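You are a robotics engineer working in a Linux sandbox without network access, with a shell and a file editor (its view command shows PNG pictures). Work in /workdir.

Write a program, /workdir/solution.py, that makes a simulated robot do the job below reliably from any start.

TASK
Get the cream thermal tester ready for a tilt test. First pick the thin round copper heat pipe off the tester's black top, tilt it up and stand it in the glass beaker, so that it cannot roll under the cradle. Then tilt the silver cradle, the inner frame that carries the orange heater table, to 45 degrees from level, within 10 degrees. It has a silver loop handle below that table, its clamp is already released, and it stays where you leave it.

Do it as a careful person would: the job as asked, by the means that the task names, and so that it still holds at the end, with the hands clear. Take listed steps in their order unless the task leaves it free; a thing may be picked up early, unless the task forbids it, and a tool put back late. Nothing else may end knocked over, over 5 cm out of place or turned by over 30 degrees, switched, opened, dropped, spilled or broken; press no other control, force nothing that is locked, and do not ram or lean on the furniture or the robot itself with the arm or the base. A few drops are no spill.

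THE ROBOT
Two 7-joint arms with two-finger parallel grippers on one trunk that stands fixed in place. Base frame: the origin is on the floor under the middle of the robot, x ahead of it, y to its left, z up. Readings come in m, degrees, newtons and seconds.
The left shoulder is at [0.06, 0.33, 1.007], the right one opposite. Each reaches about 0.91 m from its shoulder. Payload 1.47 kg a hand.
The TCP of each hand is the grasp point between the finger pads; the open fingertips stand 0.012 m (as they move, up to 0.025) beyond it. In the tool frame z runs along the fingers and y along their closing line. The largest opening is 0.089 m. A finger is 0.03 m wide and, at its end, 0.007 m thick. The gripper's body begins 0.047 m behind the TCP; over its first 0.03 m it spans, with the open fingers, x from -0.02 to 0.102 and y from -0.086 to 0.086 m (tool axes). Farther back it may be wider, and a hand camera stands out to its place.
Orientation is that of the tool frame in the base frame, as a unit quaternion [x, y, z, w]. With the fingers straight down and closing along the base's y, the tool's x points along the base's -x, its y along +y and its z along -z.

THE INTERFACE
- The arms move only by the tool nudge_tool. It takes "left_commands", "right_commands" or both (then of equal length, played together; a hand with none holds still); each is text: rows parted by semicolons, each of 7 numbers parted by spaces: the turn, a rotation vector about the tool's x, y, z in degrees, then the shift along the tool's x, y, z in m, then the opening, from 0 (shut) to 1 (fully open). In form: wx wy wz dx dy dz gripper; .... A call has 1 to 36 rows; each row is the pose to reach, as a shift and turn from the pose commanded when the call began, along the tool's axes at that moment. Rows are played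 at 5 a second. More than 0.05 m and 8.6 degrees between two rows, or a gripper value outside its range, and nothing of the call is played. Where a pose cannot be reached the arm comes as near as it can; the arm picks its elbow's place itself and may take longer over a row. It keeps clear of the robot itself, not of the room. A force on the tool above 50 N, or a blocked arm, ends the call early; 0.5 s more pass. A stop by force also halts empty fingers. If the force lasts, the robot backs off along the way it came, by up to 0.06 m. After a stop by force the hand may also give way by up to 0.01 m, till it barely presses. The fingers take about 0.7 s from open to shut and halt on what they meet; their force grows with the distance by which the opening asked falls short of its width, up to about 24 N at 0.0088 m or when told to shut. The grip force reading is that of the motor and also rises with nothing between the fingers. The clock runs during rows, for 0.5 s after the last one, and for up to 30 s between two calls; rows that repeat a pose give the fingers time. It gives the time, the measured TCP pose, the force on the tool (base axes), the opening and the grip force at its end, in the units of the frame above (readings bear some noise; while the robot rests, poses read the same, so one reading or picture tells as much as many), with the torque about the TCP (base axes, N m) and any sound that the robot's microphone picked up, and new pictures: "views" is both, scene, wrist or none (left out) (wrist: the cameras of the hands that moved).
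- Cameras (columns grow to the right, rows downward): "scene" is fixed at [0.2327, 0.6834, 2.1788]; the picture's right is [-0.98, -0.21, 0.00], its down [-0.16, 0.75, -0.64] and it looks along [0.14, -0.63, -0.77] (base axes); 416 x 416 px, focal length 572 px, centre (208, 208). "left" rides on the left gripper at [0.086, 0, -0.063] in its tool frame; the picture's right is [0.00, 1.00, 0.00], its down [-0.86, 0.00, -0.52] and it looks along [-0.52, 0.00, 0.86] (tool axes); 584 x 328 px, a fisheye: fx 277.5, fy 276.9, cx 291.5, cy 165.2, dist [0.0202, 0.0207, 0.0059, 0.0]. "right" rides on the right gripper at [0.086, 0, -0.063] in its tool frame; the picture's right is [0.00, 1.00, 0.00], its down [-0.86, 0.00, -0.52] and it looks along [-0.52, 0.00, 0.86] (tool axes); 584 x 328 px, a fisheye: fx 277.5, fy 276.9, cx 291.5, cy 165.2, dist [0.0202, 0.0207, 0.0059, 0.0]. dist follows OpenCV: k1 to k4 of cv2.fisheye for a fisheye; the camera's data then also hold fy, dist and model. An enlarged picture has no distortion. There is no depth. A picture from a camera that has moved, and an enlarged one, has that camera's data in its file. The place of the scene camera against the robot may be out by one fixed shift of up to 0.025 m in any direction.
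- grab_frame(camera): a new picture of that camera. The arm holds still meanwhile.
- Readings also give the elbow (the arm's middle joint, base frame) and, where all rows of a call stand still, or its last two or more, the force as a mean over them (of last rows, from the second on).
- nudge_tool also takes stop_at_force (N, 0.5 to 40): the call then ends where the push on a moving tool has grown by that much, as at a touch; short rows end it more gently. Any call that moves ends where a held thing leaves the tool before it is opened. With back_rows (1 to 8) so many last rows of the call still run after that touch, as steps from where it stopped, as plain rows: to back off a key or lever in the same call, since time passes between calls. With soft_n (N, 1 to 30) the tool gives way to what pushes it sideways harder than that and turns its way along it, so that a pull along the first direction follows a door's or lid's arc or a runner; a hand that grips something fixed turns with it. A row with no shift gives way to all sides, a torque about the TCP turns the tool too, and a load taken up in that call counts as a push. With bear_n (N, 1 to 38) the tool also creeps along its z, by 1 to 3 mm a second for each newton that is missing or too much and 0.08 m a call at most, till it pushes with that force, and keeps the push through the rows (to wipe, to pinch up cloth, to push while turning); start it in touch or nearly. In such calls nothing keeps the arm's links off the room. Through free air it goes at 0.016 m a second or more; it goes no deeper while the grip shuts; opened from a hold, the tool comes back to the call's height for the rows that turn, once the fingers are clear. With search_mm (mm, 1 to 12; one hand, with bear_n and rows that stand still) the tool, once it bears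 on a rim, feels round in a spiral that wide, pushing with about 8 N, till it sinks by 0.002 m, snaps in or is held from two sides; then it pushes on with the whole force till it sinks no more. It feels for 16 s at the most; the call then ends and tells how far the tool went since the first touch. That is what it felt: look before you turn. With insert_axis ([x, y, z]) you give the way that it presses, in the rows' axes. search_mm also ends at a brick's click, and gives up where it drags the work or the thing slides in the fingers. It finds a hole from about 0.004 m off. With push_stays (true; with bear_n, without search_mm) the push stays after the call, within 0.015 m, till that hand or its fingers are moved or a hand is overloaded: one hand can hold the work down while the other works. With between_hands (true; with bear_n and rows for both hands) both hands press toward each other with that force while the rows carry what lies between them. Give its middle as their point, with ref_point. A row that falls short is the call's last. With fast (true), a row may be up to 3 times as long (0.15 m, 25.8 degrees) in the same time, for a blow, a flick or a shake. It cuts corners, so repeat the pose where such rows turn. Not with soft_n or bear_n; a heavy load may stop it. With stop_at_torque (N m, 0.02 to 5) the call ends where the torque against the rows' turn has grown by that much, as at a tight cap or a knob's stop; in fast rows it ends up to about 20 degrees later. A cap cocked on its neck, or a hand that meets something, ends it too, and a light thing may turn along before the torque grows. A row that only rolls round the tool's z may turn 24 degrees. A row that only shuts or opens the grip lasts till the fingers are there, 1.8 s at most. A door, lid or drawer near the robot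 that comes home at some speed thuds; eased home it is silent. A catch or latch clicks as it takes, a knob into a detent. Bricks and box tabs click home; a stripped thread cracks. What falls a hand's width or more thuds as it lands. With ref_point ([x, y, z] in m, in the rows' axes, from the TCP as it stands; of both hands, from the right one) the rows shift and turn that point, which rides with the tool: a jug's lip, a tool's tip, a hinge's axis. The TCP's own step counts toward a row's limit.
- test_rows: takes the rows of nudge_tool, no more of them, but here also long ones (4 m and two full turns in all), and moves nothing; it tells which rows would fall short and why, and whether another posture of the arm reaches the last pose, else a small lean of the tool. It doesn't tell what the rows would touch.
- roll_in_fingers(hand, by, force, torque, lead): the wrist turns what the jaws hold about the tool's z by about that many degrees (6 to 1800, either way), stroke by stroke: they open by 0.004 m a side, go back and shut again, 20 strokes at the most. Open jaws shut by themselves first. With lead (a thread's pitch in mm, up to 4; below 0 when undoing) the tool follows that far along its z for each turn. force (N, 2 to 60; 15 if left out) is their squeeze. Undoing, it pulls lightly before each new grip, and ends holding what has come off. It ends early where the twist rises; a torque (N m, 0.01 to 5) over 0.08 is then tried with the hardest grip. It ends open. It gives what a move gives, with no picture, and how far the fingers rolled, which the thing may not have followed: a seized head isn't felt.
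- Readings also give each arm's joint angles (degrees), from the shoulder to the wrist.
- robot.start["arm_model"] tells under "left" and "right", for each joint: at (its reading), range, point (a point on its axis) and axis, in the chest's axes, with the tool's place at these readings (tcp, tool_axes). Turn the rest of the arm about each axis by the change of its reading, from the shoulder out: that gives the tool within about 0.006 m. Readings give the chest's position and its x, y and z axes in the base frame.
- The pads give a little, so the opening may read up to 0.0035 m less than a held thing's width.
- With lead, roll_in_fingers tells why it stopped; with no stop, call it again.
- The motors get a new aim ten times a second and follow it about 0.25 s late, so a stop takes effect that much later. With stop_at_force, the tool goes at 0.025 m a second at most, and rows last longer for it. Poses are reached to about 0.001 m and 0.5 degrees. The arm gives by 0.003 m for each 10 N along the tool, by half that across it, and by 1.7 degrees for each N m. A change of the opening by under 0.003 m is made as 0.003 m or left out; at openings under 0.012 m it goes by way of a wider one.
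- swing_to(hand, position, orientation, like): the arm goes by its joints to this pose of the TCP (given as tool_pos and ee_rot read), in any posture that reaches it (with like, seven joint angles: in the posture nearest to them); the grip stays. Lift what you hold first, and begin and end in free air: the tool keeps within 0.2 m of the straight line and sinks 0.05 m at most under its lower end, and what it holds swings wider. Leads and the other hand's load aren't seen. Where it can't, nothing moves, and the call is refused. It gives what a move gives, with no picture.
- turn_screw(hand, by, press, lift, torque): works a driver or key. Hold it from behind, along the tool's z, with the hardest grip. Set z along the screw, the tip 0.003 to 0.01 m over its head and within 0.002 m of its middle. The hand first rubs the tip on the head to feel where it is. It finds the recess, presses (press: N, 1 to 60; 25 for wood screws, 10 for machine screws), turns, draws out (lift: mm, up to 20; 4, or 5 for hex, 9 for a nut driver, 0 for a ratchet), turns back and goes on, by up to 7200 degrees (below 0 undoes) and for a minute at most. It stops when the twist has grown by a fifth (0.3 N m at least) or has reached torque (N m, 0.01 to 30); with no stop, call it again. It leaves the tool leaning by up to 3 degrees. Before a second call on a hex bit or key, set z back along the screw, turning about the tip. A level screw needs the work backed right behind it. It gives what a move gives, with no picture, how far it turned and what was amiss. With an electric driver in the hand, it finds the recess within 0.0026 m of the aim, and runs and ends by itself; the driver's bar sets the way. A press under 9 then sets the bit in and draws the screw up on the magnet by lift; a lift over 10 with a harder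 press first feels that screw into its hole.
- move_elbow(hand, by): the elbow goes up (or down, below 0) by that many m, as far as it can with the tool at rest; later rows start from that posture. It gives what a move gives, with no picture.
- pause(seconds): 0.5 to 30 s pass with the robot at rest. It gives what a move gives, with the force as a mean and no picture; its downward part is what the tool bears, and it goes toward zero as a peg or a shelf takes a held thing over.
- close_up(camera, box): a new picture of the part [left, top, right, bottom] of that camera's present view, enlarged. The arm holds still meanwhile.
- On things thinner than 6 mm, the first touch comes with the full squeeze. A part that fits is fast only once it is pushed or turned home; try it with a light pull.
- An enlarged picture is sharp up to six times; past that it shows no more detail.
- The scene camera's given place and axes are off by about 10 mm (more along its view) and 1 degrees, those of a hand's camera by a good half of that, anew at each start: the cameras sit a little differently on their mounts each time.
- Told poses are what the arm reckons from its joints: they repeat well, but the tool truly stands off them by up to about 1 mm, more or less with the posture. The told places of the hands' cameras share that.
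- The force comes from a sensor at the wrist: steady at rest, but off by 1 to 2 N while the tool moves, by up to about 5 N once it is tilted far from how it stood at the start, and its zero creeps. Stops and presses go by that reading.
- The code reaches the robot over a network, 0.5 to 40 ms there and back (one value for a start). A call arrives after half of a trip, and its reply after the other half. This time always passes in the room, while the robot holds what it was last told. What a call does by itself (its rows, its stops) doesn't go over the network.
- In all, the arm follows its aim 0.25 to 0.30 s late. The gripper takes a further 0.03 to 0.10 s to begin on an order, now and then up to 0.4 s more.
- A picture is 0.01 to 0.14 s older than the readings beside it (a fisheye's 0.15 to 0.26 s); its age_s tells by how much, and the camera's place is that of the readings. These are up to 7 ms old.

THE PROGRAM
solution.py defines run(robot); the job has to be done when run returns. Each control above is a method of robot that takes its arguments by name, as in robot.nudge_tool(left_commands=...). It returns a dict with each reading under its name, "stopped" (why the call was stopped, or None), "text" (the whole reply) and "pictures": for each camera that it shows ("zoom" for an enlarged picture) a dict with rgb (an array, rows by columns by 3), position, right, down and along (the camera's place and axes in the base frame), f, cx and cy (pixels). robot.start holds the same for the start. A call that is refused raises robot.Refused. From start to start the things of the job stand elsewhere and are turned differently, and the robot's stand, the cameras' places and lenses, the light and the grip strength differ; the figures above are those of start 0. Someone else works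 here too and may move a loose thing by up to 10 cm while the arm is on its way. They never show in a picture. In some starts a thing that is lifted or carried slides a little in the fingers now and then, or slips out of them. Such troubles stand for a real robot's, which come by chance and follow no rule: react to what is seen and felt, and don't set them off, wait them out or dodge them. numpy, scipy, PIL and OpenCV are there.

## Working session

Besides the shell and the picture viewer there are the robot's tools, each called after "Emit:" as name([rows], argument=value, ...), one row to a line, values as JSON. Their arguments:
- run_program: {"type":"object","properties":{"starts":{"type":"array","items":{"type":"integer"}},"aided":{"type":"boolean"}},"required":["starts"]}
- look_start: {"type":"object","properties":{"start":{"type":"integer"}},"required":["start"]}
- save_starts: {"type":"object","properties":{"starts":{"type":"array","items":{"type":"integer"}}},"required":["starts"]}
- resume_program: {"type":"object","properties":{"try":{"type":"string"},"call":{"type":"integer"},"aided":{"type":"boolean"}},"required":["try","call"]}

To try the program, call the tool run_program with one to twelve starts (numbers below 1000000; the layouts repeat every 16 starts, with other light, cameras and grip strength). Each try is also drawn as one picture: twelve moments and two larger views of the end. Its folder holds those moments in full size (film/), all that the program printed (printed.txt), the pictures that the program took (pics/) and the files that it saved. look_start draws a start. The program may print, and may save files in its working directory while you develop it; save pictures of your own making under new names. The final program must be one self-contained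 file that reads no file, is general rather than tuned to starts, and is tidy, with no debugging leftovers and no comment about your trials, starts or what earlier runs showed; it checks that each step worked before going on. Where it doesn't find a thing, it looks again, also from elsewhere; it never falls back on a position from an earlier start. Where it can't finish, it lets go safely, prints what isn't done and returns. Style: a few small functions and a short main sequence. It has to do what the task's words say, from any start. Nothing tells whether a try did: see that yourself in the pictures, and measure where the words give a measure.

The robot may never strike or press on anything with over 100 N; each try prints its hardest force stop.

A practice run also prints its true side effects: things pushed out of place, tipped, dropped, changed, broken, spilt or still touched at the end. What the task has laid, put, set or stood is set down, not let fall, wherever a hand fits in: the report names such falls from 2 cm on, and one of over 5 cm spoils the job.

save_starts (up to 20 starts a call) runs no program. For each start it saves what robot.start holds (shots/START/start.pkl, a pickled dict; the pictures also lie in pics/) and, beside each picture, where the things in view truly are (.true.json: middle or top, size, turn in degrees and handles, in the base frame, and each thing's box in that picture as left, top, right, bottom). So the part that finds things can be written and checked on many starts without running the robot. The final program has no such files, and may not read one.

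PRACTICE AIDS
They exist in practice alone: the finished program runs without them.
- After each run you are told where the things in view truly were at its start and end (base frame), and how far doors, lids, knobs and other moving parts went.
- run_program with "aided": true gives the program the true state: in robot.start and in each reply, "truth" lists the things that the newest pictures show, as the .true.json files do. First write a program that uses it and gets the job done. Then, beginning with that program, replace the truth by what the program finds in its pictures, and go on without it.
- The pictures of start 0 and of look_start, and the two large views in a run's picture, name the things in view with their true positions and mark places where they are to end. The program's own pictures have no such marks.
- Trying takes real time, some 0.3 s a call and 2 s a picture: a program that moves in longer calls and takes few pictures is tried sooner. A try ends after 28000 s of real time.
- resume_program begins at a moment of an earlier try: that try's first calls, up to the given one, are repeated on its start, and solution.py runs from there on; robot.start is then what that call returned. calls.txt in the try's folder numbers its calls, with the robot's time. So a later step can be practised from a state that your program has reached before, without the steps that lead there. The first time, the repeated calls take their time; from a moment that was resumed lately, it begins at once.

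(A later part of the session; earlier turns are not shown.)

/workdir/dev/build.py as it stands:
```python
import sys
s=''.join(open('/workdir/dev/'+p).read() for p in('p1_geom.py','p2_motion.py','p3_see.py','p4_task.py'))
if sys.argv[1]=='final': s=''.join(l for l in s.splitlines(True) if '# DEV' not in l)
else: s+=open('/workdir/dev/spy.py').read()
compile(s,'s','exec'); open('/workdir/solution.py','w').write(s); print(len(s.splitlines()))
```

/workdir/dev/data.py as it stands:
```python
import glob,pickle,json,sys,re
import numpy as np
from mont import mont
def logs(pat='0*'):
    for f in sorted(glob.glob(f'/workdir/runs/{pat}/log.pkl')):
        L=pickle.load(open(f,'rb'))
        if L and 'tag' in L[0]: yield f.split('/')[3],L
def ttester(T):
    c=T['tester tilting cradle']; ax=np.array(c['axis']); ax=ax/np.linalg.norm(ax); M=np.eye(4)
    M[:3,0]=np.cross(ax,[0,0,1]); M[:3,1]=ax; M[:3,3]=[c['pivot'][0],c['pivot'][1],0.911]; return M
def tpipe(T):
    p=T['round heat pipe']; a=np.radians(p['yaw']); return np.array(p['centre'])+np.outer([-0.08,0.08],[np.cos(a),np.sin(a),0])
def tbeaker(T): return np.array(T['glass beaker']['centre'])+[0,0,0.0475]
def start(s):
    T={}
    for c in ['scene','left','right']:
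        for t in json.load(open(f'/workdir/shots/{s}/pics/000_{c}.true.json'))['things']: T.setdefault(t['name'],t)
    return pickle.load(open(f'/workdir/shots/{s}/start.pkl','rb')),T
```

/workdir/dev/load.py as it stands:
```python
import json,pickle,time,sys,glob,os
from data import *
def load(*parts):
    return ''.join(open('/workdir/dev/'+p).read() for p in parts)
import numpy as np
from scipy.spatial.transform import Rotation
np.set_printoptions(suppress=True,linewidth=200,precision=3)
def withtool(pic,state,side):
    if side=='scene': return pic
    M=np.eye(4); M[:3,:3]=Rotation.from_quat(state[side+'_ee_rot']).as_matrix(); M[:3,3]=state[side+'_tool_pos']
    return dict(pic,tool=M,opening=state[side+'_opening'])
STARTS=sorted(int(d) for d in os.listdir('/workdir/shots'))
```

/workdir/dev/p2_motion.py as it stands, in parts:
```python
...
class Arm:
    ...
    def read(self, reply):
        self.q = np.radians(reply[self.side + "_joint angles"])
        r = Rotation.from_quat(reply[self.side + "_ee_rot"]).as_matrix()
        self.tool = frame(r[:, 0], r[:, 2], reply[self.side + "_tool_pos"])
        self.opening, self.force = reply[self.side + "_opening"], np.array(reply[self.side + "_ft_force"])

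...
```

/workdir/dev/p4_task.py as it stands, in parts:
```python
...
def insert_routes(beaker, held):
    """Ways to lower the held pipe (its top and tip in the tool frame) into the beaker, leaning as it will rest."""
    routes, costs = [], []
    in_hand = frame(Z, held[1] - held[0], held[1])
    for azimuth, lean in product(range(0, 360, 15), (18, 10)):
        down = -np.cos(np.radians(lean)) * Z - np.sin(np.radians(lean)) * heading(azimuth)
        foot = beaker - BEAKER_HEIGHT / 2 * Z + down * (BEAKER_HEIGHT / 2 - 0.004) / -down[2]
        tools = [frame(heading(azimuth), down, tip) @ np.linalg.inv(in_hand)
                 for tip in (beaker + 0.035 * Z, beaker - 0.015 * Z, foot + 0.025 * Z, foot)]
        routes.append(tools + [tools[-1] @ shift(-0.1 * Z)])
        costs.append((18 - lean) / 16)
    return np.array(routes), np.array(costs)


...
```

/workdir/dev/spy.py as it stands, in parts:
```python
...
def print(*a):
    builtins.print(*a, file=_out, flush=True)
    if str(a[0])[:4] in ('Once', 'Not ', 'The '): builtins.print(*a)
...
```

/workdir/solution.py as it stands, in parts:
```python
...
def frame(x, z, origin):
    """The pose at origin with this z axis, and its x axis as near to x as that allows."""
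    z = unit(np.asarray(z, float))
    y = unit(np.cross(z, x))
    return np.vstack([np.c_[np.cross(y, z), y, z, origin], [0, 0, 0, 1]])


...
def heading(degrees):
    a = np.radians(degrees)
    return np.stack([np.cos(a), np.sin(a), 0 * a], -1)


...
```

Emit:
run_program(starts=[90,91,92,93,94,95,96,97,98,99,116,152])

```text
start 90: the program ran to its end; ended at 120 s after 71 calls; force stops 0; side effects: none; picture: runs/026_start90/film.png
truly, at the start (base frame, m): round heat pipe middle [0.551, -0.067, 0.915], turned 159.0 degrees; glass beaker middle [0.511, -0.401, 0.959], turned -30.0 degrees; tester tilting cradle middle [0.617, 0.171, 1.227], turned to -0.0 degrees (shut 0.0, open 90.0); thermal tester emergency stop middle [0.46, -0.245, 0.934], slid to 0.0 (shut 0.0, open 0.008); thermal tester start button middle [0.46, 0.3, 0.913], slid to -0.0 (shut 0.0, open 0.004); tester cold plate ram middle [0.618, 0.161, 1.346], slid to 0.0 (shut 0.0, open 0.093); thermal tester stop button middle [0.46, 0.18, 0.913], slid to -0.0 (shut 0.0, open 0.004); lid middle [0.665, -0.305, 1.016], turned -145.0 degrees; alcohol spray bottle trigger middle [0.727, -0.267, 1.115], turned to -0.0 degrees (shut 0.0, open 20.0); grease tub middle [0.665, -0.305, 0.966], turned -145.0 degrees
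truly, at the end (base frame, m): round heat pipe middle [0.517, -0.417, 0.986], turned 93.0 degrees; glass beaker middle [0.511, -0.401, 0.959], turned -30.0 degrees; tester tilting cradle middle [0.581, 0.171, 1.247], turned to 45.6 degrees (shut 0.0, open 90.0); tester cold plate ram middle [0.666, 0.161, 1.329], slid to 0.0004 (shut 0.0, open 0.093); tester tilt clamp middle [0.633, 0.352, 1.335], turned to 90.0 degrees (shut 0.0, open 90.0); thermal tester stop button middle [0.46, 0.18, 0.913], slid to -0.0 (shut 0.0, open 0.004); thermal tester start button middle [0.46, 0.3, 0.913], slid to -0.0 (shut 0.0, open 0.004)
truly, parts that move: tester tilting cradle turns from 0 (shut) to 90 (open) degrees: -0 at the start, -0 to 45.6 on the way, 45.6 at the end; thermal tester emergency stop slides from 0 (shut) to 8 (open) mm: 0 at the start, 0 to 0 on the way, 0 at the end; thermal tester start button slides from 0 (shut) to 4 (open) mm: -0 at the start, -0 to -0 on the way, -0 at the end; tester cold plate ram slides from 0 (shut) to 93 (open) mm: 0 at the start, 0 to 0.4 on the way, 0.4 at the end; thermal tester stop button slides from 0 (shut) to 4 (open) mm: -0 at the start, -0 to -0 on the way, -0 at the end; alcohol spray bottle trigger turns from 0 (shut) to 20 (open) degrees: -0 at the start, -0 to -0 on the way, -0 at the end; tester tilt clamp turns from 0 (shut) to 90 (open) degrees: 90 at the start, 90 to 90 on the way, 90 at the end
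Once more, as the pipe lies elsewhere now
The pipe stands in the beaker and the cradle is tilted by 46 degrees.

start 91: the program ran to its end; ended at 185 s after 102 calls; force stops 0; side effects: none; picture: runs/026_start91/film.png
truly, at the start (base frame, m): round heat pipe middle [0.519, 0.027, 0.916], turned 87.0 degrees; glass beaker middle [0.493, -0.139, 0.959], turned 100.0 degrees; tester tilting cradle middle [0.667, 0.171, 1.227], turned to -0.0 degrees (shut 0.0, open 90.0); thermal tester emergency stop middle [0.51, -0.245, 0.934], slid to 0.0 (shut 0.0, open 0.008); thermal tester start button middle [0.51, 0.3, 0.913], slid to -0.0 (shut 0.0, open 0.004); thermal tester stop button middle [0.51, 0.18, 0.913], slid to -0.0 (shut 0.0, open 0.004); tester cold plate ram middle [0.668, 0.161, 1.346], slid to 0.0 (shut 0.0, open 0.093); lid middle [0.715, -0.305, 1.016], turned -145.0 degrees
truly, at the end (base frame, m): round heat pipe middle [0.496, -0.154, 0.985], turned 103.0 degrees; glass beaker middle [0.494, -0.139, 0.959], turned 100.0 degrees; tester tilting cradle middle [0.631, 0.171, 1.246], turned to 44.8 degrees (shut 0.0, open 90.0); tester cold plate ram middle [0.715, 0.161, 1.33], slid to 0.0004 (shut 0.0, open 0.093); tester tilt clamp middle [0.683, 0.352, 1.335], turned to 90.0 degrees (shut 0.0, open 90.0); thermal tester stop button middle [0.51, 0.18, 0.913], slid to -0.0 (shut 0.0, open 0.004)
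truly, parts that move: tester tilting cradle turns from 0 (shut) to 90 (open) degrees: -0 at the start, -0 to 44.8 on the way, 44.8 at the end; thermal tester emergency stop slides from 0 (shut) to 8 (open) mm: 0 at the start, 0 to 0 on the way, 0 at the end; thermal tester start button slides from 0 (shut) to 4 (open) mm: -0 at the start, -0 to -0 on the way, -0 at the end; thermal tester stop button slides from 0 (shut) to 4 (open) mm: -0 at the start, -0 to -0 on the way, -0 at the end; tester cold plate ram slides from 0 (shut) to 93 (open) mm: 0 at the start, 0 to 0.4 on the way, 0.4 at the end; alcohol spray bottle trigger turns from 0 (shut) to 20 (open) degrees: -0 at the start, -0 to -0 on the way, -0 at the end; tester tilt clamp turns from 0 (shut) to 90 (open) degrees: 90 at the start, 90 to 90 on the way, 90 at the end
Once more, as the pipe is not in sight
The pipe stands in the beaker and the cradle is tilted by 46 degrees.

start 92: the program ran to its end; ended at 118 s after 66 calls; force stops 0; side effects: none; picture: runs/026_start92/film.png
truly, at the start (base frame, m): round heat pipe middle [0.471, -0.285, 0.916], turned -148.0 degrees; glass beaker middle [0.558, -0.48, 0.957], turned 16.0 degrees; tester tilting cradle middle [0.617, 0.221, 1.227], turned to -0.0 degrees (shut 0.0, open 90.0); tester cold plate ram middle [0.618, 0.211, 1.346], slid to 0.0 (shut 0.0, open 0.093); thermal tester start button middle [0.46, 0.35, 0.913], slid to -0.0 (shut 0.0, open 0.004); thermal tester stop button middle [0.46, 0.23, 0.913], slid to -0.0 (shut 0.0, open 0.004); thermal tester emergency stop middle [0.46, -0.195, 0.934], slid to 0.0 (shut 0.0, open 0.008); lid middle [0.665, -0.255, 1.016], turned -145.0 degrees; alcohol spray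 bottle trigger middle [0.727, -0.217, 1.115], turned to -0.0 degrees (shut 0.0, open 20.0); grease tub middle [0.665, -0.255, 0.966], turned -145.0 degrees
truly, at the end (base frame, m): round heat pipe middle [0.574, -0.474, 0.984], turned -149.0 degrees; glass beaker middle [0.559, -0.48, 0.957], turned 16.0 degrees; tester tilting cradle middle [0.582, 0.221, 1.245], turned to 43.2 degrees (shut 0.0, open 90.0); tester cold plate ram middle [0.664, 0.211, 1.331], slid to 0.0004 (shut 0.0, open 0.093); tester tilt clamp middle [0.633, 0.402, 1.335], turned to 90.0 degrees (shut 0.0, open 90.0); thermal tester stop button middle [0.46, 0.23, 0.913], slid to -0.0 (shut 0.0, open 0.004)
truly, parts that move: tester tilting cradle turns from 0 (shut) to 90 (open) degrees: -0 at the start, -0 to 43.2 on the way, 43.2 at the end; tester cold plate ram slides from 0 (shut) to 93 (open) mm: 0 at the start, 0 to 0.4 on the way, 0.4 at the end; thermal tester start button slides from 0 (shut) to 4 (open) mm: -0 at the start, -0 to -0 on the way, -0 at the end; thermal tester stop button slides from 0 (shut) to 4 (open) mm: -0 at the start, -0 to -0 on the way, -0 at the end; thermal tester emergency stop slides from 0 (shut) to 8 (open) mm: 0 at the start, 0 to 0 on the way, 0 at the end; alcohol spray bottle trigger turns from 0 (shut) to 20 (open) degrees: -0 at the start, -0 to -0 on the way, -0 at the end; tester tilt clamp turns from 0 (shut) to 90 (open) degrees: 90 at the start, 90 to 90 on the way, 90 at the end
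The pipe stands in the beaker and the cradle is tilted by 45 degrees.

start 93: the program ran to its end; ended at 97 s after 57 calls; force stops 0; side effects: none; picture: runs/026_start93/film.png
truly, at the start (base frame, m): round heat pipe middle [0.441, -0.037, 0.916], turned -24.0 degrees; glass beaker middle [0.409, -0.262, 0.959], turned 171.0 degrees; tester tilting cradle middle [0.567, 0.221, 1.227], turned to -0.0 degrees (shut 0.0, open 90.0); tester cold plate ram middle [0.568, 0.211, 1.346], slid to 0.0 (shut 0.0, open 0.093); thermal tester emergency stop middle [0.41, -0.195, 0.934], slid to 0.0 (shut 0.0, open 0.008); lid middle [0.615, -0.255, 1.016], turned -145.0 degrees; alcohol spray bottle trigger middle [0.677, -0.217, 1.115], turned to -0.0 degrees (shut 0.0, open 20.0); grease tub middle [0.615, -0.255, 0.966], turned -145.0 degrees; alcohol spray bottle middle [0.665, -0.185, 1.035], turned 110.0 degrees; insulating block middle [0.495, -0.6, 0.925], turned -82.0 degrees
truly, at the end (base frame, m): round heat pipe middle [0.398, -0.25, 0.986], turned -58.0 degrees; glass beaker middle [0.408, -0.262, 0.959], turned 171.0 degrees; tester tilting cradle middle [0.532, 0.221, 1.245], turned to 43.2 degrees (shut 0.0, open 90.0); tester cold plate ram middle [0.614, 0.211, 1.331], slid to 0.0004 (shut 0.0, open 0.093); tester tilt clamp middle [0.583, 0.402, 1.335], turned to 90.0 degrees (shut 0.0, open 90.0); thermal tester stop button middle [0.41, 0.23, 0.913], slid to -0.0 (shut 0.0, open 0.004)
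truly, parts that move: tester tilting cradle turns from 0 (shut) to 90 (open) degrees: -0 at the start, -0 to 43.2 on the way, 43.2 at the end; tester cold plate ram slides from 0 (shut) to 93 (open) mm: 0 at the start, 0 to 0.4 on the way, 0.4 at the end; thermal tester emergency stop slides from 0 (shut) to 8 (open) mm: 0 at the start, 0 to 0 on the way, 0 at the end; alcohol spray bottle trigger turns from 0 (shut) to 20 (open) degrees: -0 at the start, -0 to -0 on the way, -0 at the end; thermal tester stop button slides from 0 (shut) to 4 (open) mm: -0 at the start, -0 to -0 on the way, -0 at the end; thermal tester start button slides from 0 (shut) to 4 (open) mm: -0 at the start, -0 to -0 on the way, -0 at the end; tester tilt clamp turns from 0 (shut) to 90 (open) degrees: 90 at the start, 90 to 90 on the way, 90 at the end
The pipe stands in the beaker and the cradle is tilted by 46 degrees.

start 94: the program ran to its end; ended at 156 s after 96 calls; force stops 0; side effects: none; picture: runs/026_start94/film.png
truly, at the start (base frame, m): round heat pipe middle [0.473, -0.078, 0.916], turned -157.0 degrees; glass beaker middle [0.459, -0.399, 0.959], turned 118.0 degrees; tester tilting cradle middle [0.617, 0.171, 1.227], turned to -0.0 degrees (shut 0.0, open 90.0); thermal tester emergency stop middle [0.46, -0.245, 0.934], slid to 0.0 (shut 0.0, open 0.008); thermal tester start button middle [0.46, 0.3, 0.913], slid to -0.0 (shut 0.0, open 0.004); tester cold plate ram middle [0.618, 0.161, 1.346], slid to 0.0 (shut 0.0, open 0.093); thermal tester stop button middle [0.46, 0.18, 0.913], slid to -0.0 (shut 0.0, open 0.004); lid middle [0.665, -0.305, 1.016], turned -145.0 degrees; alcohol spray bottle trigger middle [0.727, -0.267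, 1.115], turned to -0.0 degrees (shut 0.0, open 20.0); grease tub middle [0.665, -0.305, 0.966], turned -145.0 degrees
truly, at the end (base frame, m): round heat pipe middle [0.458, -0.413, 0.986], turned -106.0 degrees; glass beaker middle [0.458, -0.4, 0.959], turned 118.0 degrees; tester tilting cradle middle [0.581, 0.171, 1.246], turned to 44.9 degrees (shut 0.0, open 90.0); tester cold plate ram middle [0.665, 0.161, 1.329], slid to 0.0004 (shut 0.0, open 0.093); tester tilt clamp middle [0.633, 0.352, 1.335], turned to 90.0 degrees (shut 0.0, open 90.0); thermal tester stop button middle [0.46, 0.18, 0.913], slid to -0.0 (shut 0.0, open 0.004); thermal tester start button middle [0.46, 0.3, 0.913], slid to -0.0 (shut 0.0, open 0.004)
truly, parts that move: tester tilting cradle turns from 0 (shut) to 90 (open) degrees: -0 at the start, -0 to 44.9 on the way, 44.9 at the end; thermal tester emergency stop slides from 0 (shut) to 8 (open) mm: 0 at the start, 0 to 0 on the way, 0 at the end; thermal tester start button slides from 0 (shut) to 4 (open) mm: -0 at the start, -0 to -0 on the way, -0 at the end; tester cold plate ram slides from 0 (shut) to 93 (open) mm: 0 at the start, 0 to 0.4 on the way, 0.4 at the end; thermal tester stop button slides from 0 (shut) to 4 (open) mm: -0 at the start, -0 to -0 on the way, -0 at the end; alcohol spray bottle trigger turns from 0 (shut) to 20 (open) degrees: -0 at the start, -0 to -0 on the way, -0 at the end; tester tilt clamp turns from 0 (shut) to 90 (open) degrees: 90 at the start, 90 to 90 on the way, 90 at the end
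Once more, as the pipe left the fingers
The pipe stands in the beaker and the cradle is tilted by 45 degrees.

start 95: the program ran to its end; ended at 128 s after 73 calls; force stops 0; side effects: none; picture: runs/026_start95/film.png
truly, at the start (base frame, m): round heat pipe middle [0.524, -0.004, 0.916], turned -61.0 degrees; glass beaker middle [0.6, -0.549, 0.957], turned 101.0 degrees; tester tilting cradle middle [0.667, 0.121, 1.227], turned to -0.0 degrees (shut 0.0, open 90.0); thermal tester emergency stop middle [0.51, -0.295, 0.934], slid to 0.0 (shut 0.0, open 0.008); thermal tester start button middle [0.51, 0.25, 0.913], slid to -0.0 (shut 0.0, open 0.004); thermal tester stop button middle [0.51, 0.13, 0.913], slid to -0.0 (shut 0.0, open 0.004); tester cold plate ram middle [0.668, 0.111, 1.346], slid to 0.0 (shut 0.0, open 0.093); lid middle [0.715, -0.355, 1.016], turned -145.0 degrees
truly, at the end (base frame, m): round heat pipe middle [0.603, -0.564, 0.984], turned -70.0 degrees; glass beaker middle [0.6, -0.55, 0.957], turned 101.0 degrees; tester tilting cradle middle [0.631, 0.121, 1.247], turned to 46.1 degrees (shut 0.0, open 90.0); tester cold plate ram middle [0.716, 0.111, 1.329], slid to 0.0004 (shut 0.0, open 0.093); tester tilt clamp middle [0.683, 0.302, 1.335], turned to 90.0 degrees (shut 0.0, open 90.0); thermal tester stop button middle [0.51, 0.13, 0.913], slid to -0.0 (shut 0.0, open 0.004)
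truly, parts that move: tester tilting cradle turns from 0 (shut) to 90 (open) degrees: -0 at the start, -0 to 46.1 on the way, 46.1 at the end; thermal tester emergency stop slides from 0 (shut) to 8 (open) mm: 0 at the start, 0 to 0 on the way, 0 at the end; thermal tester start button slides from 0 (shut) to 4 (open) mm: -0 at the start, -0 to -0 on the way, -0 at the end; thermal tester stop button slides from 0 (shut) to 4 (open) mm: -0 at the start, -0 to -0 on the way, -0 at the end; tester cold plate ram slides from 0 (shut) to 93 (open) mm: 0 at the start, 0 to 0.4 on the way, 0.4 at the end; alcohol spray bottle trigger turns from 0 (shut) to 20 (open) degrees: -0 at the start, -0 to -0 on the way, -0 at the end; tester tilt clamp turns from 0 (shut) to 90 (open) degrees: 90 at the start, 90 to 90 on the way, 90 at the end
Once more, as the pipe lies elsewhere now
The pipe stands in the beaker and the cradle is tilted by 45 degrees.

start 96: the program ran to its end; ended at 107 s after 64 calls; force stops 0; side effects: none; picture: runs/026_start96/film.png
truly, at the start (base frame, m): round heat pipe middle [0.547, -0.115, 0.915], turned -129.0 degrees; glass beaker middle [0.502, -0.405, 0.959], turned -62.0 degrees; tester tilting cradle middle [0.617, 0.221, 1.227], turned to -0.0 degrees (shut 0.0, open 90.0); tester cold plate ram middle [0.618, 0.211, 1.346], slid to 0.0 (shut 0.0, open 0.093); thermal tester emergency stop middle [0.46, -0.195, 0.934], slid to 0.0 (shut 0.0, open 0.008); lid middle [0.665, -0.255, 1.016], turned -145.0 degrees; alcohol spray bottle trigger middle [0.727, -0.217, 1.115], turned to -0.0 degrees (shut 0.0, open 20.0); grease tub middle [0.665, -0.255, 0.966], turned -145.0 degrees
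truly, at the end (base frame, m): round heat pipe middle [0.502, -0.434, 0.995], turned -91.0 degrees; glass beaker middle [0.502, -0.406, 0.959], turned -62.0 degrees; tester tilting cradle middle [0.581, 0.221, 1.247], turned to 45.2 degrees (shut 0.0, open 90.0); tester cold plate ram middle [0.666, 0.211, 1.329], slid to 0.0004 (shut 0.0, open 0.093); tester tilt clamp middle [0.633, 0.402, 1.335], turned to 90.0 degrees (shut 0.0, open 90.0); thermal tester stop button middle [0.46, 0.23, 0.913], slid to -0.0 (shut 0.0, open 0.004)
truly, parts that move: tester tilting cradle turns from 0 (shut) to 90 (open) degrees: -0 at the start, -0 to 45.3 on the way, 45.2 at the end; tester cold plate ram slides from 0 (shut) to 93 (open) mm: 0 at the start, 0 to 0.4 on the way, 0.4 at the end; thermal tester emergency stop slides from 0 (shut) to 8 (open) mm: 0 at the start, 0 to 0 on the way, 0 at the end; alcohol spray bottle trigger turns from 0 (shut) to 20 (open) degrees: -0 at the start, -0 to -0 on the way, -0 at the end; thermal tester stop button slides from 0 (shut) to 4 (open) mm: -0 at the start, -0 to -0 on the way, -0 at the end; thermal tester start button slides from 0 (shut) to 4 (open) mm: -0 at the start, -0 to -0 on the way, -0 at the end; tester tilt clamp turns from 0 (shut) to 90 (open) degrees: 90 at the start, 90 to 90 on the way, 90 at the end
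The pipe stands in the beaker and the cradle is tilted by 46 degrees.

start 97: the program ran to its end; ended at 128 s after 69 calls; force stops 0; side effects: none; picture: runs/026_start97/film.png
truly, at the start (base frame, m): round heat pipe middle [0.627, -0.288, 0.914], turned -98.0 degrees; glass beaker middle [0.494, -0.329, 0.959], turned -103.0 degrees; tester tilting cradle middle [0.667, 0.171, 1.227], turned to -0.0 degrees (shut 0.0, open 90.0); thermal tester emergency stop middle [0.51, -0.245, 0.934], slid to 0.0 (shut 0.0, open 0.008); thermal tester start button middle [0.51, 0.3, 0.913], slid to -0.0 (shut 0.0, open 0.004); thermal tester stop button middle [0.51, 0.18, 0.913], slid to -0.0 (shut 0.0, open 0.004); tester cold plate ram middle [0.668, 0.161, 1.346], slid to 0.0 (shut 0.0, open 0.093); lid middle [0.715, -0.305, 1.016], turned -145.0 degrees
truly, at the end (base frame, m): round heat pipe middle [0.498, -0.345, 0.986], turned -74.0 degrees; glass beaker middle [0.494, -0.33, 0.959], turned -103.0 degrees; tester tilting cradle middle [0.631, 0.171, 1.247], turned to 46.2 degrees (shut 0.0, open 90.0); tester cold plate ram middle [0.716, 0.161, 1.328], slid to 0.0004 (shut 0.0, open 0.093); tester tilt clamp middle [0.683, 0.352, 1.335], turned to 90.0 degrees (shut 0.0, open 90.0); thermal tester stop button middle [0.51, 0.18, 0.913], slid to -0.0 (shut 0.0, open 0.004)
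truly, parts that move: tester tilting cradle turns from 0 (shut) to 90 (open) degrees: -0 at the start, -0 to 46.2 on the way, 46.2 at the end; thermal tester emergency stop slides from 0 (shut) to 8 (open) mm: 0 at the start, 0 to 0 on the way, 0 at the end; thermal tester start button slides from 0 (shut) to 4 (open) mm: -0 at the start, -0 to -0 on the way, -0 at the end; thermal tester stop button slides from 0 (shut) to 4 (open) mm: -0 at the start, -0 to -0 on the way, -0 at the end; tester cold plate ram slides from 0 (shut) to 93 (open) mm: 0 at the start, 0 to 0.4 on the way, 0.4 at the end; alcohol spray bottle trigger turns from 0 (shut) to 20 (open) degrees: -0 at the start, -0 to -0 on the way, -0 at the end; tester computer flap turns from 0 (shut) to 100 (open) degrees: 0 at the start, 0 to 0 on the way, 0 at the end; tester tilt clamp turns from 0 (shut) to 90 (open) degrees: 90 at the start, 90 to 90 on the way, 90 at the end
The pipe stands in the beaker and the cradle is tilted by 46 degrees.

start 98: the program ran to its end; ended at 208 s after 114 calls; force stops 0; side effects: none; picture: runs/026_start98/film.png
truly, at the start (base frame, m): round heat pipe middle [0.46, -0.63, 0.914], turned 142.0 degrees; glass beaker middle [0.381, -0.502, 0.957], turned 178.0 degrees; tester tilting cradle middle [0.592, -0.351, 1.227], turned to -0.0 degrees (shut 0.0, open 90.0); tester cold plate ram middle [0.586, -0.358, 1.346], slid to 0.0 (shut 0.0, open 0.093)
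truly, at the end (base frame, m): round heat pipe middle [0.392, -0.493, 0.984], turned -147.0 degrees; glass beaker middle [0.382, -0.501, 0.957], turned 178.0 degrees; tester tilting cradle middle [0.567, -0.326, 1.246], turned to 44.1 degrees (shut 0.0, open 90.0); tester cold plate ram middle [0.619, -0.391, 1.33], slid to 0.0004 (shut 0.0, open 0.093); tester tilt clamp middle [0.732, -0.233, 1.335], turned to 90.0 degrees (shut 0.0, open 90.0); thermal tester stop button middle [0.488, -0.233, 0.913], slid to -0.0 (shut 0.0, open 0.004)
truly, parts that move: tester tilting cradle turns from 0 (shut) to 90 (open) degrees: -0 at the start, -0 to 44.1 on the way, 44.1 at the end; tester cold plate ram slides from 0 (shut) to 93 (open) mm: 0 at the start, 0 to 0.4 on the way, 0.4 at the end; alcohol spray bottle trigger turns from 0 (shut) to 20 (open) degrees: -0 at the start, -0 to -0 on the way, -0 at the end; thermal tester emergency stop slides from 0 (shut) to 8 (open) mm: 0 at the start, 0 to 0 on the way, 0 at the end; thermal tester stop button slides from 0 (shut) to 4 (open) mm: -0 at the start, -0 to -0 on the way, -0 at the end; tester keyboard drawer slides from 0 (shut) to 270 (open) mm: 0 at the start, 0 to 0 on the way, 0 at the end; thermal tester start button slides from 0 (shut) to 4 (open) mm: -0 at the start, -0 to -0 on the way, -0 at the end; tester tilt clamp turns from 0 (shut) to 90 (open) degrees: 90 at the start, 90 to 90 on the way, 90 at the end
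The pipe stands in the beaker and the cradle is tilted by 45 degrees.

start 99: the program ran to its end; ended at 119 s after 68 calls; force stops 0; side effects: none; picture: runs/026_start99/film.png
truly, at the start (base frame, m): round heat pipe middle [0.52, -0.072, 0.915], turned -125.0 degrees; glass beaker middle [0.569, -0.406, 0.957], turned 17.0 degrees; tester tilting cradle middle [0.617, 0.221, 1.227], turned to -0.0 degrees (shut 0.0, open 90.0); tester cold plate ram middle [0.618, 0.211, 1.346], slid to 0.0 (shut 0.0, open 0.093); thermal tester emergency stop middle [0.46, -0.195, 0.934], slid to 0.0 (shut 0.0, open 0.008); lid middle [0.665, -0.255, 1.016], turned -145.0 degrees; alcohol spray bottle trigger middle [0.727, -0.217, 1.115], turned to -0.0 degrees (shut 0.0, open 20.0); grease tub middle [0.665, -0.255, 0.966], turned -145.0 degrees
truly, at the end (base frame, m): round heat pipe middle [0.577, -0.419, 0.984], turned -61.0 degrees; glass beaker middle [0.57, -0.406, 0.957], turned 17.0 degrees; tester tilting cradle middle [0.581, 0.221, 1.247], turned to 46.0 degrees (shut 0.0, open 90.0); tester cold plate ram middle [0.666, 0.211, 1.329], slid to 0.0004 (shut 0.0, open 0.093); tester tilt clamp middle [0.633, 0.402, 1.335], turned to 90.0 degrees (shut 0.0, open 90.0); thermal tester stop button middle [0.46, 0.23, 0.913], slid to -0.0 (shut 0.0, open 0.004)
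truly, parts that move: tester tilting cradle turns from 0 (shut) to 90 (open) degrees: -0 at the start, -0 to 46 on the way, 46 at the end; tester cold plate ram slides from 0 (shut) to 93 (open) mm: 0 at the start, 0 to 0.4 on the way, 0.4 at the end; thermal tester emergency stop slides from 0 (shut) to 8 (open) mm: 0 at the start, 0 to 0 on the way, 0 at the end; alcohol spray bottle trigger turns from 0 (shut) to 20 (open) degrees: -0 at the start, -0 to -0 on the way, -0 at the end; thermal tester stop button slides from 0 (shut) to 4 (open) mm: -0 at the start, -0 to -0 on the way, -0 at the end; thermal tester start button slides from 0 (shut) to 4 (open) mm: -0 at the start, -0 to -0 on the way, -0 at the end; tester tilt clamp turns from 0 (shut) to 90 (open) degrees: 90 at the start, 90 to 90 on the way, 90 at the end
Once more, as the pipe is not in sight
The pipe stands in the beaker and the cradle is tilted by 46 degrees.

start 116: the program ran to its end; ended at 193 s after 110 calls; force stops 0; side effects: none; picture: runs/026_start116/film.png
truly, at the start (base frame, m): round heat pipe middle [0.473, 0.031, 0.916], turned -48.0 degrees; glass beaker middle [0.557, -0.436, 0.957], turned -118.0 degrees; tester tilting cradle middle [0.617, 0.171, 1.227], turned to -0.0 degrees (shut 0.0, open 90.0); thermal tester emergency stop middle [0.46, -0.245, 0.934], slid to 0.0 (shut 0.0, open 0.008); thermal tester start button middle [0.46, 0.3, 0.913], slid to -0.0 (shut 0.0, open 0.004); tester cold plate ram middle [0.618, 0.161, 1.346], slid to 0.0 (shut 0.0, open 0.093); thermal tester stop button middle [0.46, 0.18, 0.913], slid to -0.0 (shut 0.0, open 0.004); lid middle [0.665, -0.305, 1.016], turned -145.0 degrees; alcohol spray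 bottle trigger middle [0.727, -0.267, 1.115], turned to -0.0 degrees (shut 0.0, open 20.0); grease tub middle [0.665, -0.305, 0.966], turned -145.0 degrees
truly, at the end (base frame, m): round heat pipe middle [0.564, -0.451, 0.984], turned -65.0 degrees; glass beaker middle [0.557, -0.437, 0.957], turned -118.0 degrees; tester tilting cradle middle [0.581, 0.171, 1.247], turned to 46.0 degrees (shut 0.0, open 90.0); tester cold plate ram middle [0.666, 0.161, 1.329], slid to 0.0004 (shut 0.0, open 0.093); tester tilt clamp middle [0.633, 0.352, 1.335], turned to 90.0 degrees (shut 0.0, open 90.0); thermal tester stop button middle [0.46, 0.18, 0.913], slid to -0.0 (shut 0.0, open 0.004); thermal tester start button middle [0.46, 0.3, 0.913], slid to -0.0 (shut 0.0, open 0.004)
truly, parts that move: tester tilting cradle turns from 0 (shut) to 90 (open) degrees: -0 at the start, -0 to 46 on the way, 46 at the end; thermal tester emergency stop slides from 0 (shut) to 8 (open) mm: 0 at the start, 0 to 0 on the way, 0 at the end; thermal tester start button slides from 0 (shut) to 4 (open) mm: -0 at the start, -0 to -0 on the way, -0 at the end; tester cold plate ram slides from 0 (shut) to 93 (open) mm: 0 at the start, 0 to 0.4 on the way, 0.4 at the end; thermal tester stop button slides from 0 (shut) to 4 (open) mm: -0 at the start, -0 to -0 on the way, -0 at the end; alcohol spray bottle trigger turns from 0 (shut) to 20 (open) degrees: -0 at the start, -0 to -0 on the way, -0 at the end; tester tilt clamp turns from 0 (shut) to 90 (open) degrees: 90 at the start, 90 to 90 on the way, 90 at the end
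Once more, as the pipe left the fingers
The pipe stands in the beaker and the cradle is tilted by 45 degrees.

start 152: the program ran to its end; ended at 217 s after 117 calls; force stops 0; side effects: none; picture: runs/026_start152/film.png
truly, at the start (base frame, m): round heat pipe middle [0.373, -0.564, 0.914], turned -36.0 degrees; glass beaker middle [0.093, -0.643, 0.959], turned -3.0 degrees; tester tilting cradle middle [0.522, -0.351, 1.227], turned to -0.0 degrees (shut 0.0, open 90.0); tester cold plate ram middle [0.516, -0.358, 1.346], slid to 0.0 (shut 0.0, open 0.093)
truly, at the end (base frame, m): round heat pipe middle [0.112, -0.646, 0.985], turned 2.0 degrees; glass beaker middle [0.094, -0.643, 0.959], turned -3.0 degrees; tester tilting cradle middle [0.496, -0.325, 1.247], turned to 46.1 degrees (shut 0.0, open 90.0); tester cold plate ram middle [0.55, -0.392, 1.329], slid to 0.0004 (shut 0.0, open 0.093); thermal tester stop button middle [0.417, -0.233, 0.913], slid to -0.0 (shut 0.0, open 0.004); thermal tester start button middle [0.502, -0.148, 0.913], slid to -0.0 (shut 0.0, open 0.004)
truly, parts that move: tester tilting cradle turns from 0 (shut) to 90 (open) degrees: -0 at the start, -0 to 46.1 on the way, 46.1 at the end; tester cold plate ram slides from 0 (shut) to 93 (open) mm: 0 at the start, 0 to 0.4 on the way, 0.4 at the end; thermal tester emergency stop slides from 0 (shut) to 8 (open) mm: 0 at the start, 0 to 0 on the way, 0 at the end; alcohol spray bottle trigger turns from 0 (shut) to 20 (open) degrees: -0 at the start, -0 to -0 on the way, -0 at the end; tester keyboard drawer slides from 0 (shut) to 270 (open) mm: 0 at the start, 0 to 0 on the way, 0 at the end; thermal tester stop button slides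 from 0 (shut) to 4 (open) mm: -0 at the start, -0 to -0 on the way, -0 at the end; thermal tester start button slides from 0 (shut) to 4 (open) mm: -0 at the start, -0 to -0 on the way, -0 at the end
The pipe stands in the beaker and the cradle is tilted by 46 degrees.
```

View /workdir/runs/026_start96/film.png

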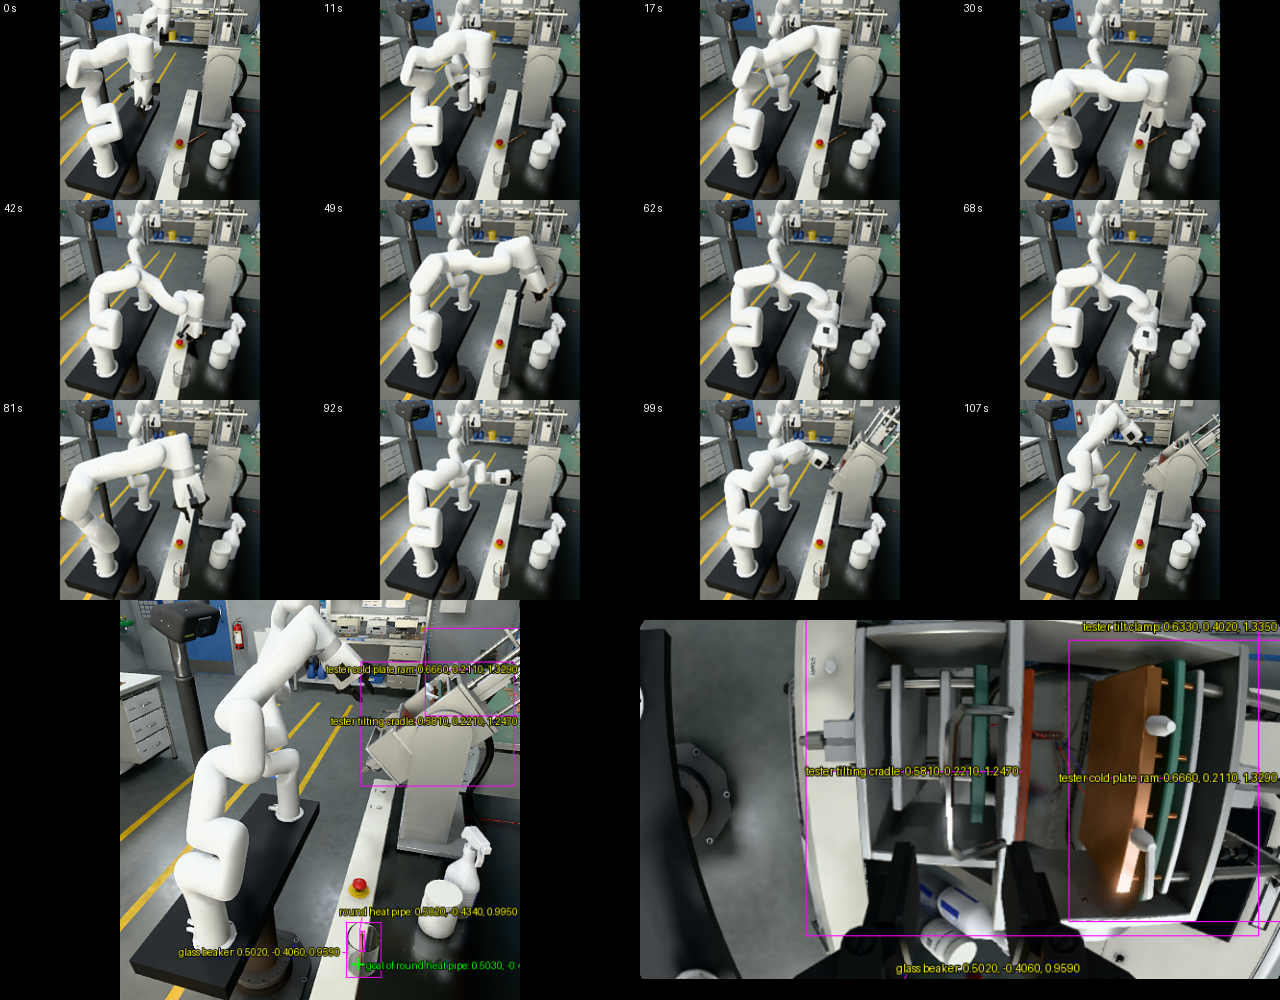

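```bash
cd /workdir/dev; cat > tip1.py <<'E'
from load import *
import re
for name,L in logs('0[12][5-9]*'):
    if not L[0]['truth']: continue
    B=[e['truth']['glass beaker']['centre'] for e in L if 'glass beaker' in e['truth']]
    lines=open(f'/workdir/runs/{name}/trace.txt').read().splitlines()
    for i,l in enumerate(lines):
        if l.startswith('bottom'):
            mv=[m for m in lines[:i] if 'MOVED' in m and 'heat pipe' in m][-3:]
            bk=[m for m in lines[:i] if m.startswith('beaker')][-1]
            est=np.array(re.search(r'\[(.*?)\]',bk).group(1).split(),float)
            out=[]
            for m in mv:
                c=np.array(eval(re.search(r'-> (\[.*?\])',m).group(1))); yaw,tilt=map(float,m.split()[-2:])
                d=np.array([np.cos(np.radians(yaw)),np.sin(np.radians(yaw))]); 
                if d@(c[:2]-est[:2])<0: d=-d
                tip=c[:2]-0.08*np.cos(np.radians(tilt))*d; n=np.array([-d[1],d[0]])
                out.append('z%.3f tilt %2.0f tip %+3.0f %+3.0f'%(c[2],tilt,1000*(tip-B[-1][:2])@d,1000*(tip-B[-1][:2])@n))
            print(name[:3],name[9:],' | '.join(out[::2]),'est err %+3.0f %+3.0f'%(1000*(est[:2]-B[-1][:2])@d,1000*(est[:2]-B[-1][:2])@n),l[:14])
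E
python3 tip1.py
```

```text
016 48 z1.118 tilt 73 tip  +5  +5 | z0.993 tilt 73 tip  -9  +5 est err  +4  +5 bottom 0.00198
016 49 z1.121 tilt 72 tip  -3  -2 | z0.993 tilt 72 tip -18  -2 est err  -5  -2 bottom -0.0010
016 50 z1.111 tilt 73 tip  -2  +3 | z0.992 tilt 73 tip -16  +3 est err  -3  +3 bottom 0.00720
016 63 z1.119 tilt 73 tip  +3  -0 | z0.991 tilt 73 tip -11  +0 est err  +1  -1 bottom -0.0015
017 51 z1.118 tilt 73 tip  +1  +4 | z0.992 tilt 73 tip -13  +3 est err  +1  +3 bottom -0.0007
017 52 z1.104 tilt 72 tip  +1  -7 | z0.991 tilt 71 tip -14  -8 est err  +6  -8 bottom 0.01328
017 53 z1.120 tilt 78 tip  +5  +2 | z0.994 tilt 78 tip  -8  +1 est err  -3  +1 bottom -3.0720
017 54 z1.121 tilt 73 tip  +1  -4 | z0.992 tilt 73 tip -13  -4 est err  -4  -3 bottom -0.0047
017 55 z1.121 tilt 72 tip  -8  -6 | z0.993 tilt 72 tip -22  -6 est err  -8  -5 bottom -0.0013
017 56 z1.114 tilt 79 tip +19  +0 | z0.994 tilt 78 tip  +2  +1 est err  +0  +0 bottom 0.00617
017 57 z1.118 tilt 80 tip  +7  +4 | z0.993 tilt 80 tip  -2  +5 est err  +8  +5 bottom 0.00162
017 61 z1.116 tilt 72 tip  +3  +7 | z0.993 tilt 72 tip -12  +7 est err  +5  +8 bottom 0.00359
017 62 z1.112 tilt 72 tip  -5 +10 | z0.993 tilt 72 tip -20  +9 est err  -2  +9 bottom 0.00755
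018 37 z1.118 tilt 74 tip  -4  +1 | z0.994 tilt 74 tip -18  +2 est err  -7  +2 bottom 0.00287
018 38 z1.112 tilt 79 tip +14  +2 | z0.993 tilt 78 tip  -3  +1 est err  +3  +2 bottom 0.00708
018 51 z1.119 tilt 73 tip  +1  +7 | z0.992 tilt 73 tip -13  +8 est err  +0  +7 bottom -0.0011
018 53 z1.120 tilt 74 tip  -2  +2 | z0.994 tilt 74 tip -16  +2 est err  -4  +1 bottom 0.00016
018 58 z1.116 tilt 72 tip  +1  -1 | z0.993 tilt 72 tip -13  -1 est err  +3  -1 bottom 0.00338
018 59 z1.116 tilt 72 tip  -3  -3 | z0.993 tilt 72 tip -17  -3 est err  -1  -3 bottom 0.00410
018 60 z1.116 tilt 83 tip +14  +8 | z0.994 tilt 83 tip  +6 +10 est err  +8  +8 bottom 0.00458
018 69 z1.119 tilt 73 tip  -3  +1 | z0.994 tilt 73 tip -16  +0 est err  -3  +1 bottom 0.00047
018 75 z1.119 tilt 72 tip  -2  -1 | z0.993 tilt 72 tip -17  +0 est err  -3  -1 bottom 0.00027
019 64 z1.117 tilt 73 tip  +2  +4 | z0.993 tilt 72 tip -14  +4 est err  +0  +4 bottom 0.00307
019 65 z1.109 tilt 74 tip  +4  -3 | z0.994 tilt 74 tip -10  -2 est err  +5  -2 bottom 0.01023
019 66 z1.120 tilt 80 tip  -8  -2 | z0.993 tilt 80 tip -16  -1 est err  -9  -3 bottom -0.0012
019 67 z1.111 tilt 72 tip  -4  +4 | z0.991 tilt 72 tip -18  +4 est err  -3  +4 bottom 0.00648
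019 68 z1.116 tilt 73 tip  -2 -14 | z0.992 tilt 73 tip -17 -14 est err  -3 -14 bottom 0.00243
019 70 z1.120 tilt 73 tip  -4  -4 | z0.992 tilt 73 tip -18  -4 est err  -6  -6 bottom -0.0017
019 71 z1.120 tilt 72 tip  +2  +1 | z0.993 tilt 72 tip -13  +1 est err  +2  +1 bottom -0.0004
019 72 z1.116 tilt 79 tip +21  -5 | z0.994 tilt 80 tip  +7  -6 est err  +1  -5 bottom 0.00482
019 73 z1.117 tilt 82 tip  +3  +4 | z0.994 tilt 82 tip  -4  +4 est err  -0  +4 bottom 0.00329
019 74 z1.109 tilt 80 tip +23  +0 | z0.994 tilt 80 tip  +8  -1 est err  +8  -0 bottom 0.01081
019 76 z1.112 tilt 85 tip +10  +7 | z0.994 tilt 86 tip  +4  +8 est err  -1  +8 bottom 0.00797
019 77 z1.117 tilt 72 tip  -3  +5 | z0.993 tilt 72 tip -18  +4 est err  -3  +5 bottom 0.00146
025 72 z1.122 tilt 79 tip +25  -6 | z0.994 tilt 79 tip +10  -7 est err  +5  -8 bottom -0.0012
025 74 z1.115 tilt 76 tip +11  -4 | z0.994 tilt 76 tip  -3  -4 est err  +4  -4 bottom 0.00543
025 75 z1.117 tilt 72 tip  +2  +6 | z0.993 tilt 72 tip -12  +6 est err  +2  +5 bottom 0.00146
025 79 z1.111 tilt 57 tip -21  +9 | z0.991 tilt 72 tip -16  -2 est err  +0  -3 bottom 0.00402
025 81 z1.115 tilt 72 tip  +2  -2 | z0.993 tilt 72 tip -12  -2 est err  +2  -2 bottom 0.00496
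025 82 z1.119 tilt 72 tip  -1  -3 | z0.991 tilt 72 tip -15  -3 est err  -2  -3 bottom -0.0015
025 83 z1.124 tilt 73 tip  +1  -1 | z0.992 tilt 73 tip -13  -1 est err  -2  -0 bottom -0.0063
025 84 z1.113 tilt 72 tip  +0  +1 | z0.991 tilt 72 tip -13  -0 est err  +3  +0 bottom 0.00413
```

```bash
cd /workdir/dev; export OMP_NUM_THREADS=1; python3 - <<'E'
f='/workdir/dev/p4_task.py'; s=open(f).read()
def sub(a,b):
    global s
    assert s.count(a)==1,a; s=s.replace(a,b)
sub('''        tools = [frame(heading(azimuth), down, tip) @ np.linalg.inv(in_hand)
                 for tip in (beaker + 0.035 * Z, beaker - 0.015 * Z, foot + 0.025 * Z, foot)]
''','''        mouth = beaker - 0.006 * heading(azimuth)                  # leaves room for a pipe that sags in the fingers
        tools = [frame(heading(azimuth), down, tip) @ np.linalg.inv(in_hand)
                 for tip in (mouth + 0.035 * Z, mouth - 0.015 * Z, foot + 0.025 * Z, foot)]
''')
open(f,'w').write(s)
E
python3 off.py 0 0 5 8 | cut -c1-120; python3 build.py final; cp ../solution.py old/final_v23.py; awk 'length>120{print FILENAME": "FNR}' ../solution.py; grep -c DEV ../solution.py
```

```text
0 [-0.02 -0.26 -0.13 -0.39] 27 carry OK 46 8
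5 [-0.19 -0.48 -0.03 -0.5 ] 29 carry OK 46 8
8 [-0.04 -0.26  0.12 -0.23] 39 carry OK 46 8
917
0
```

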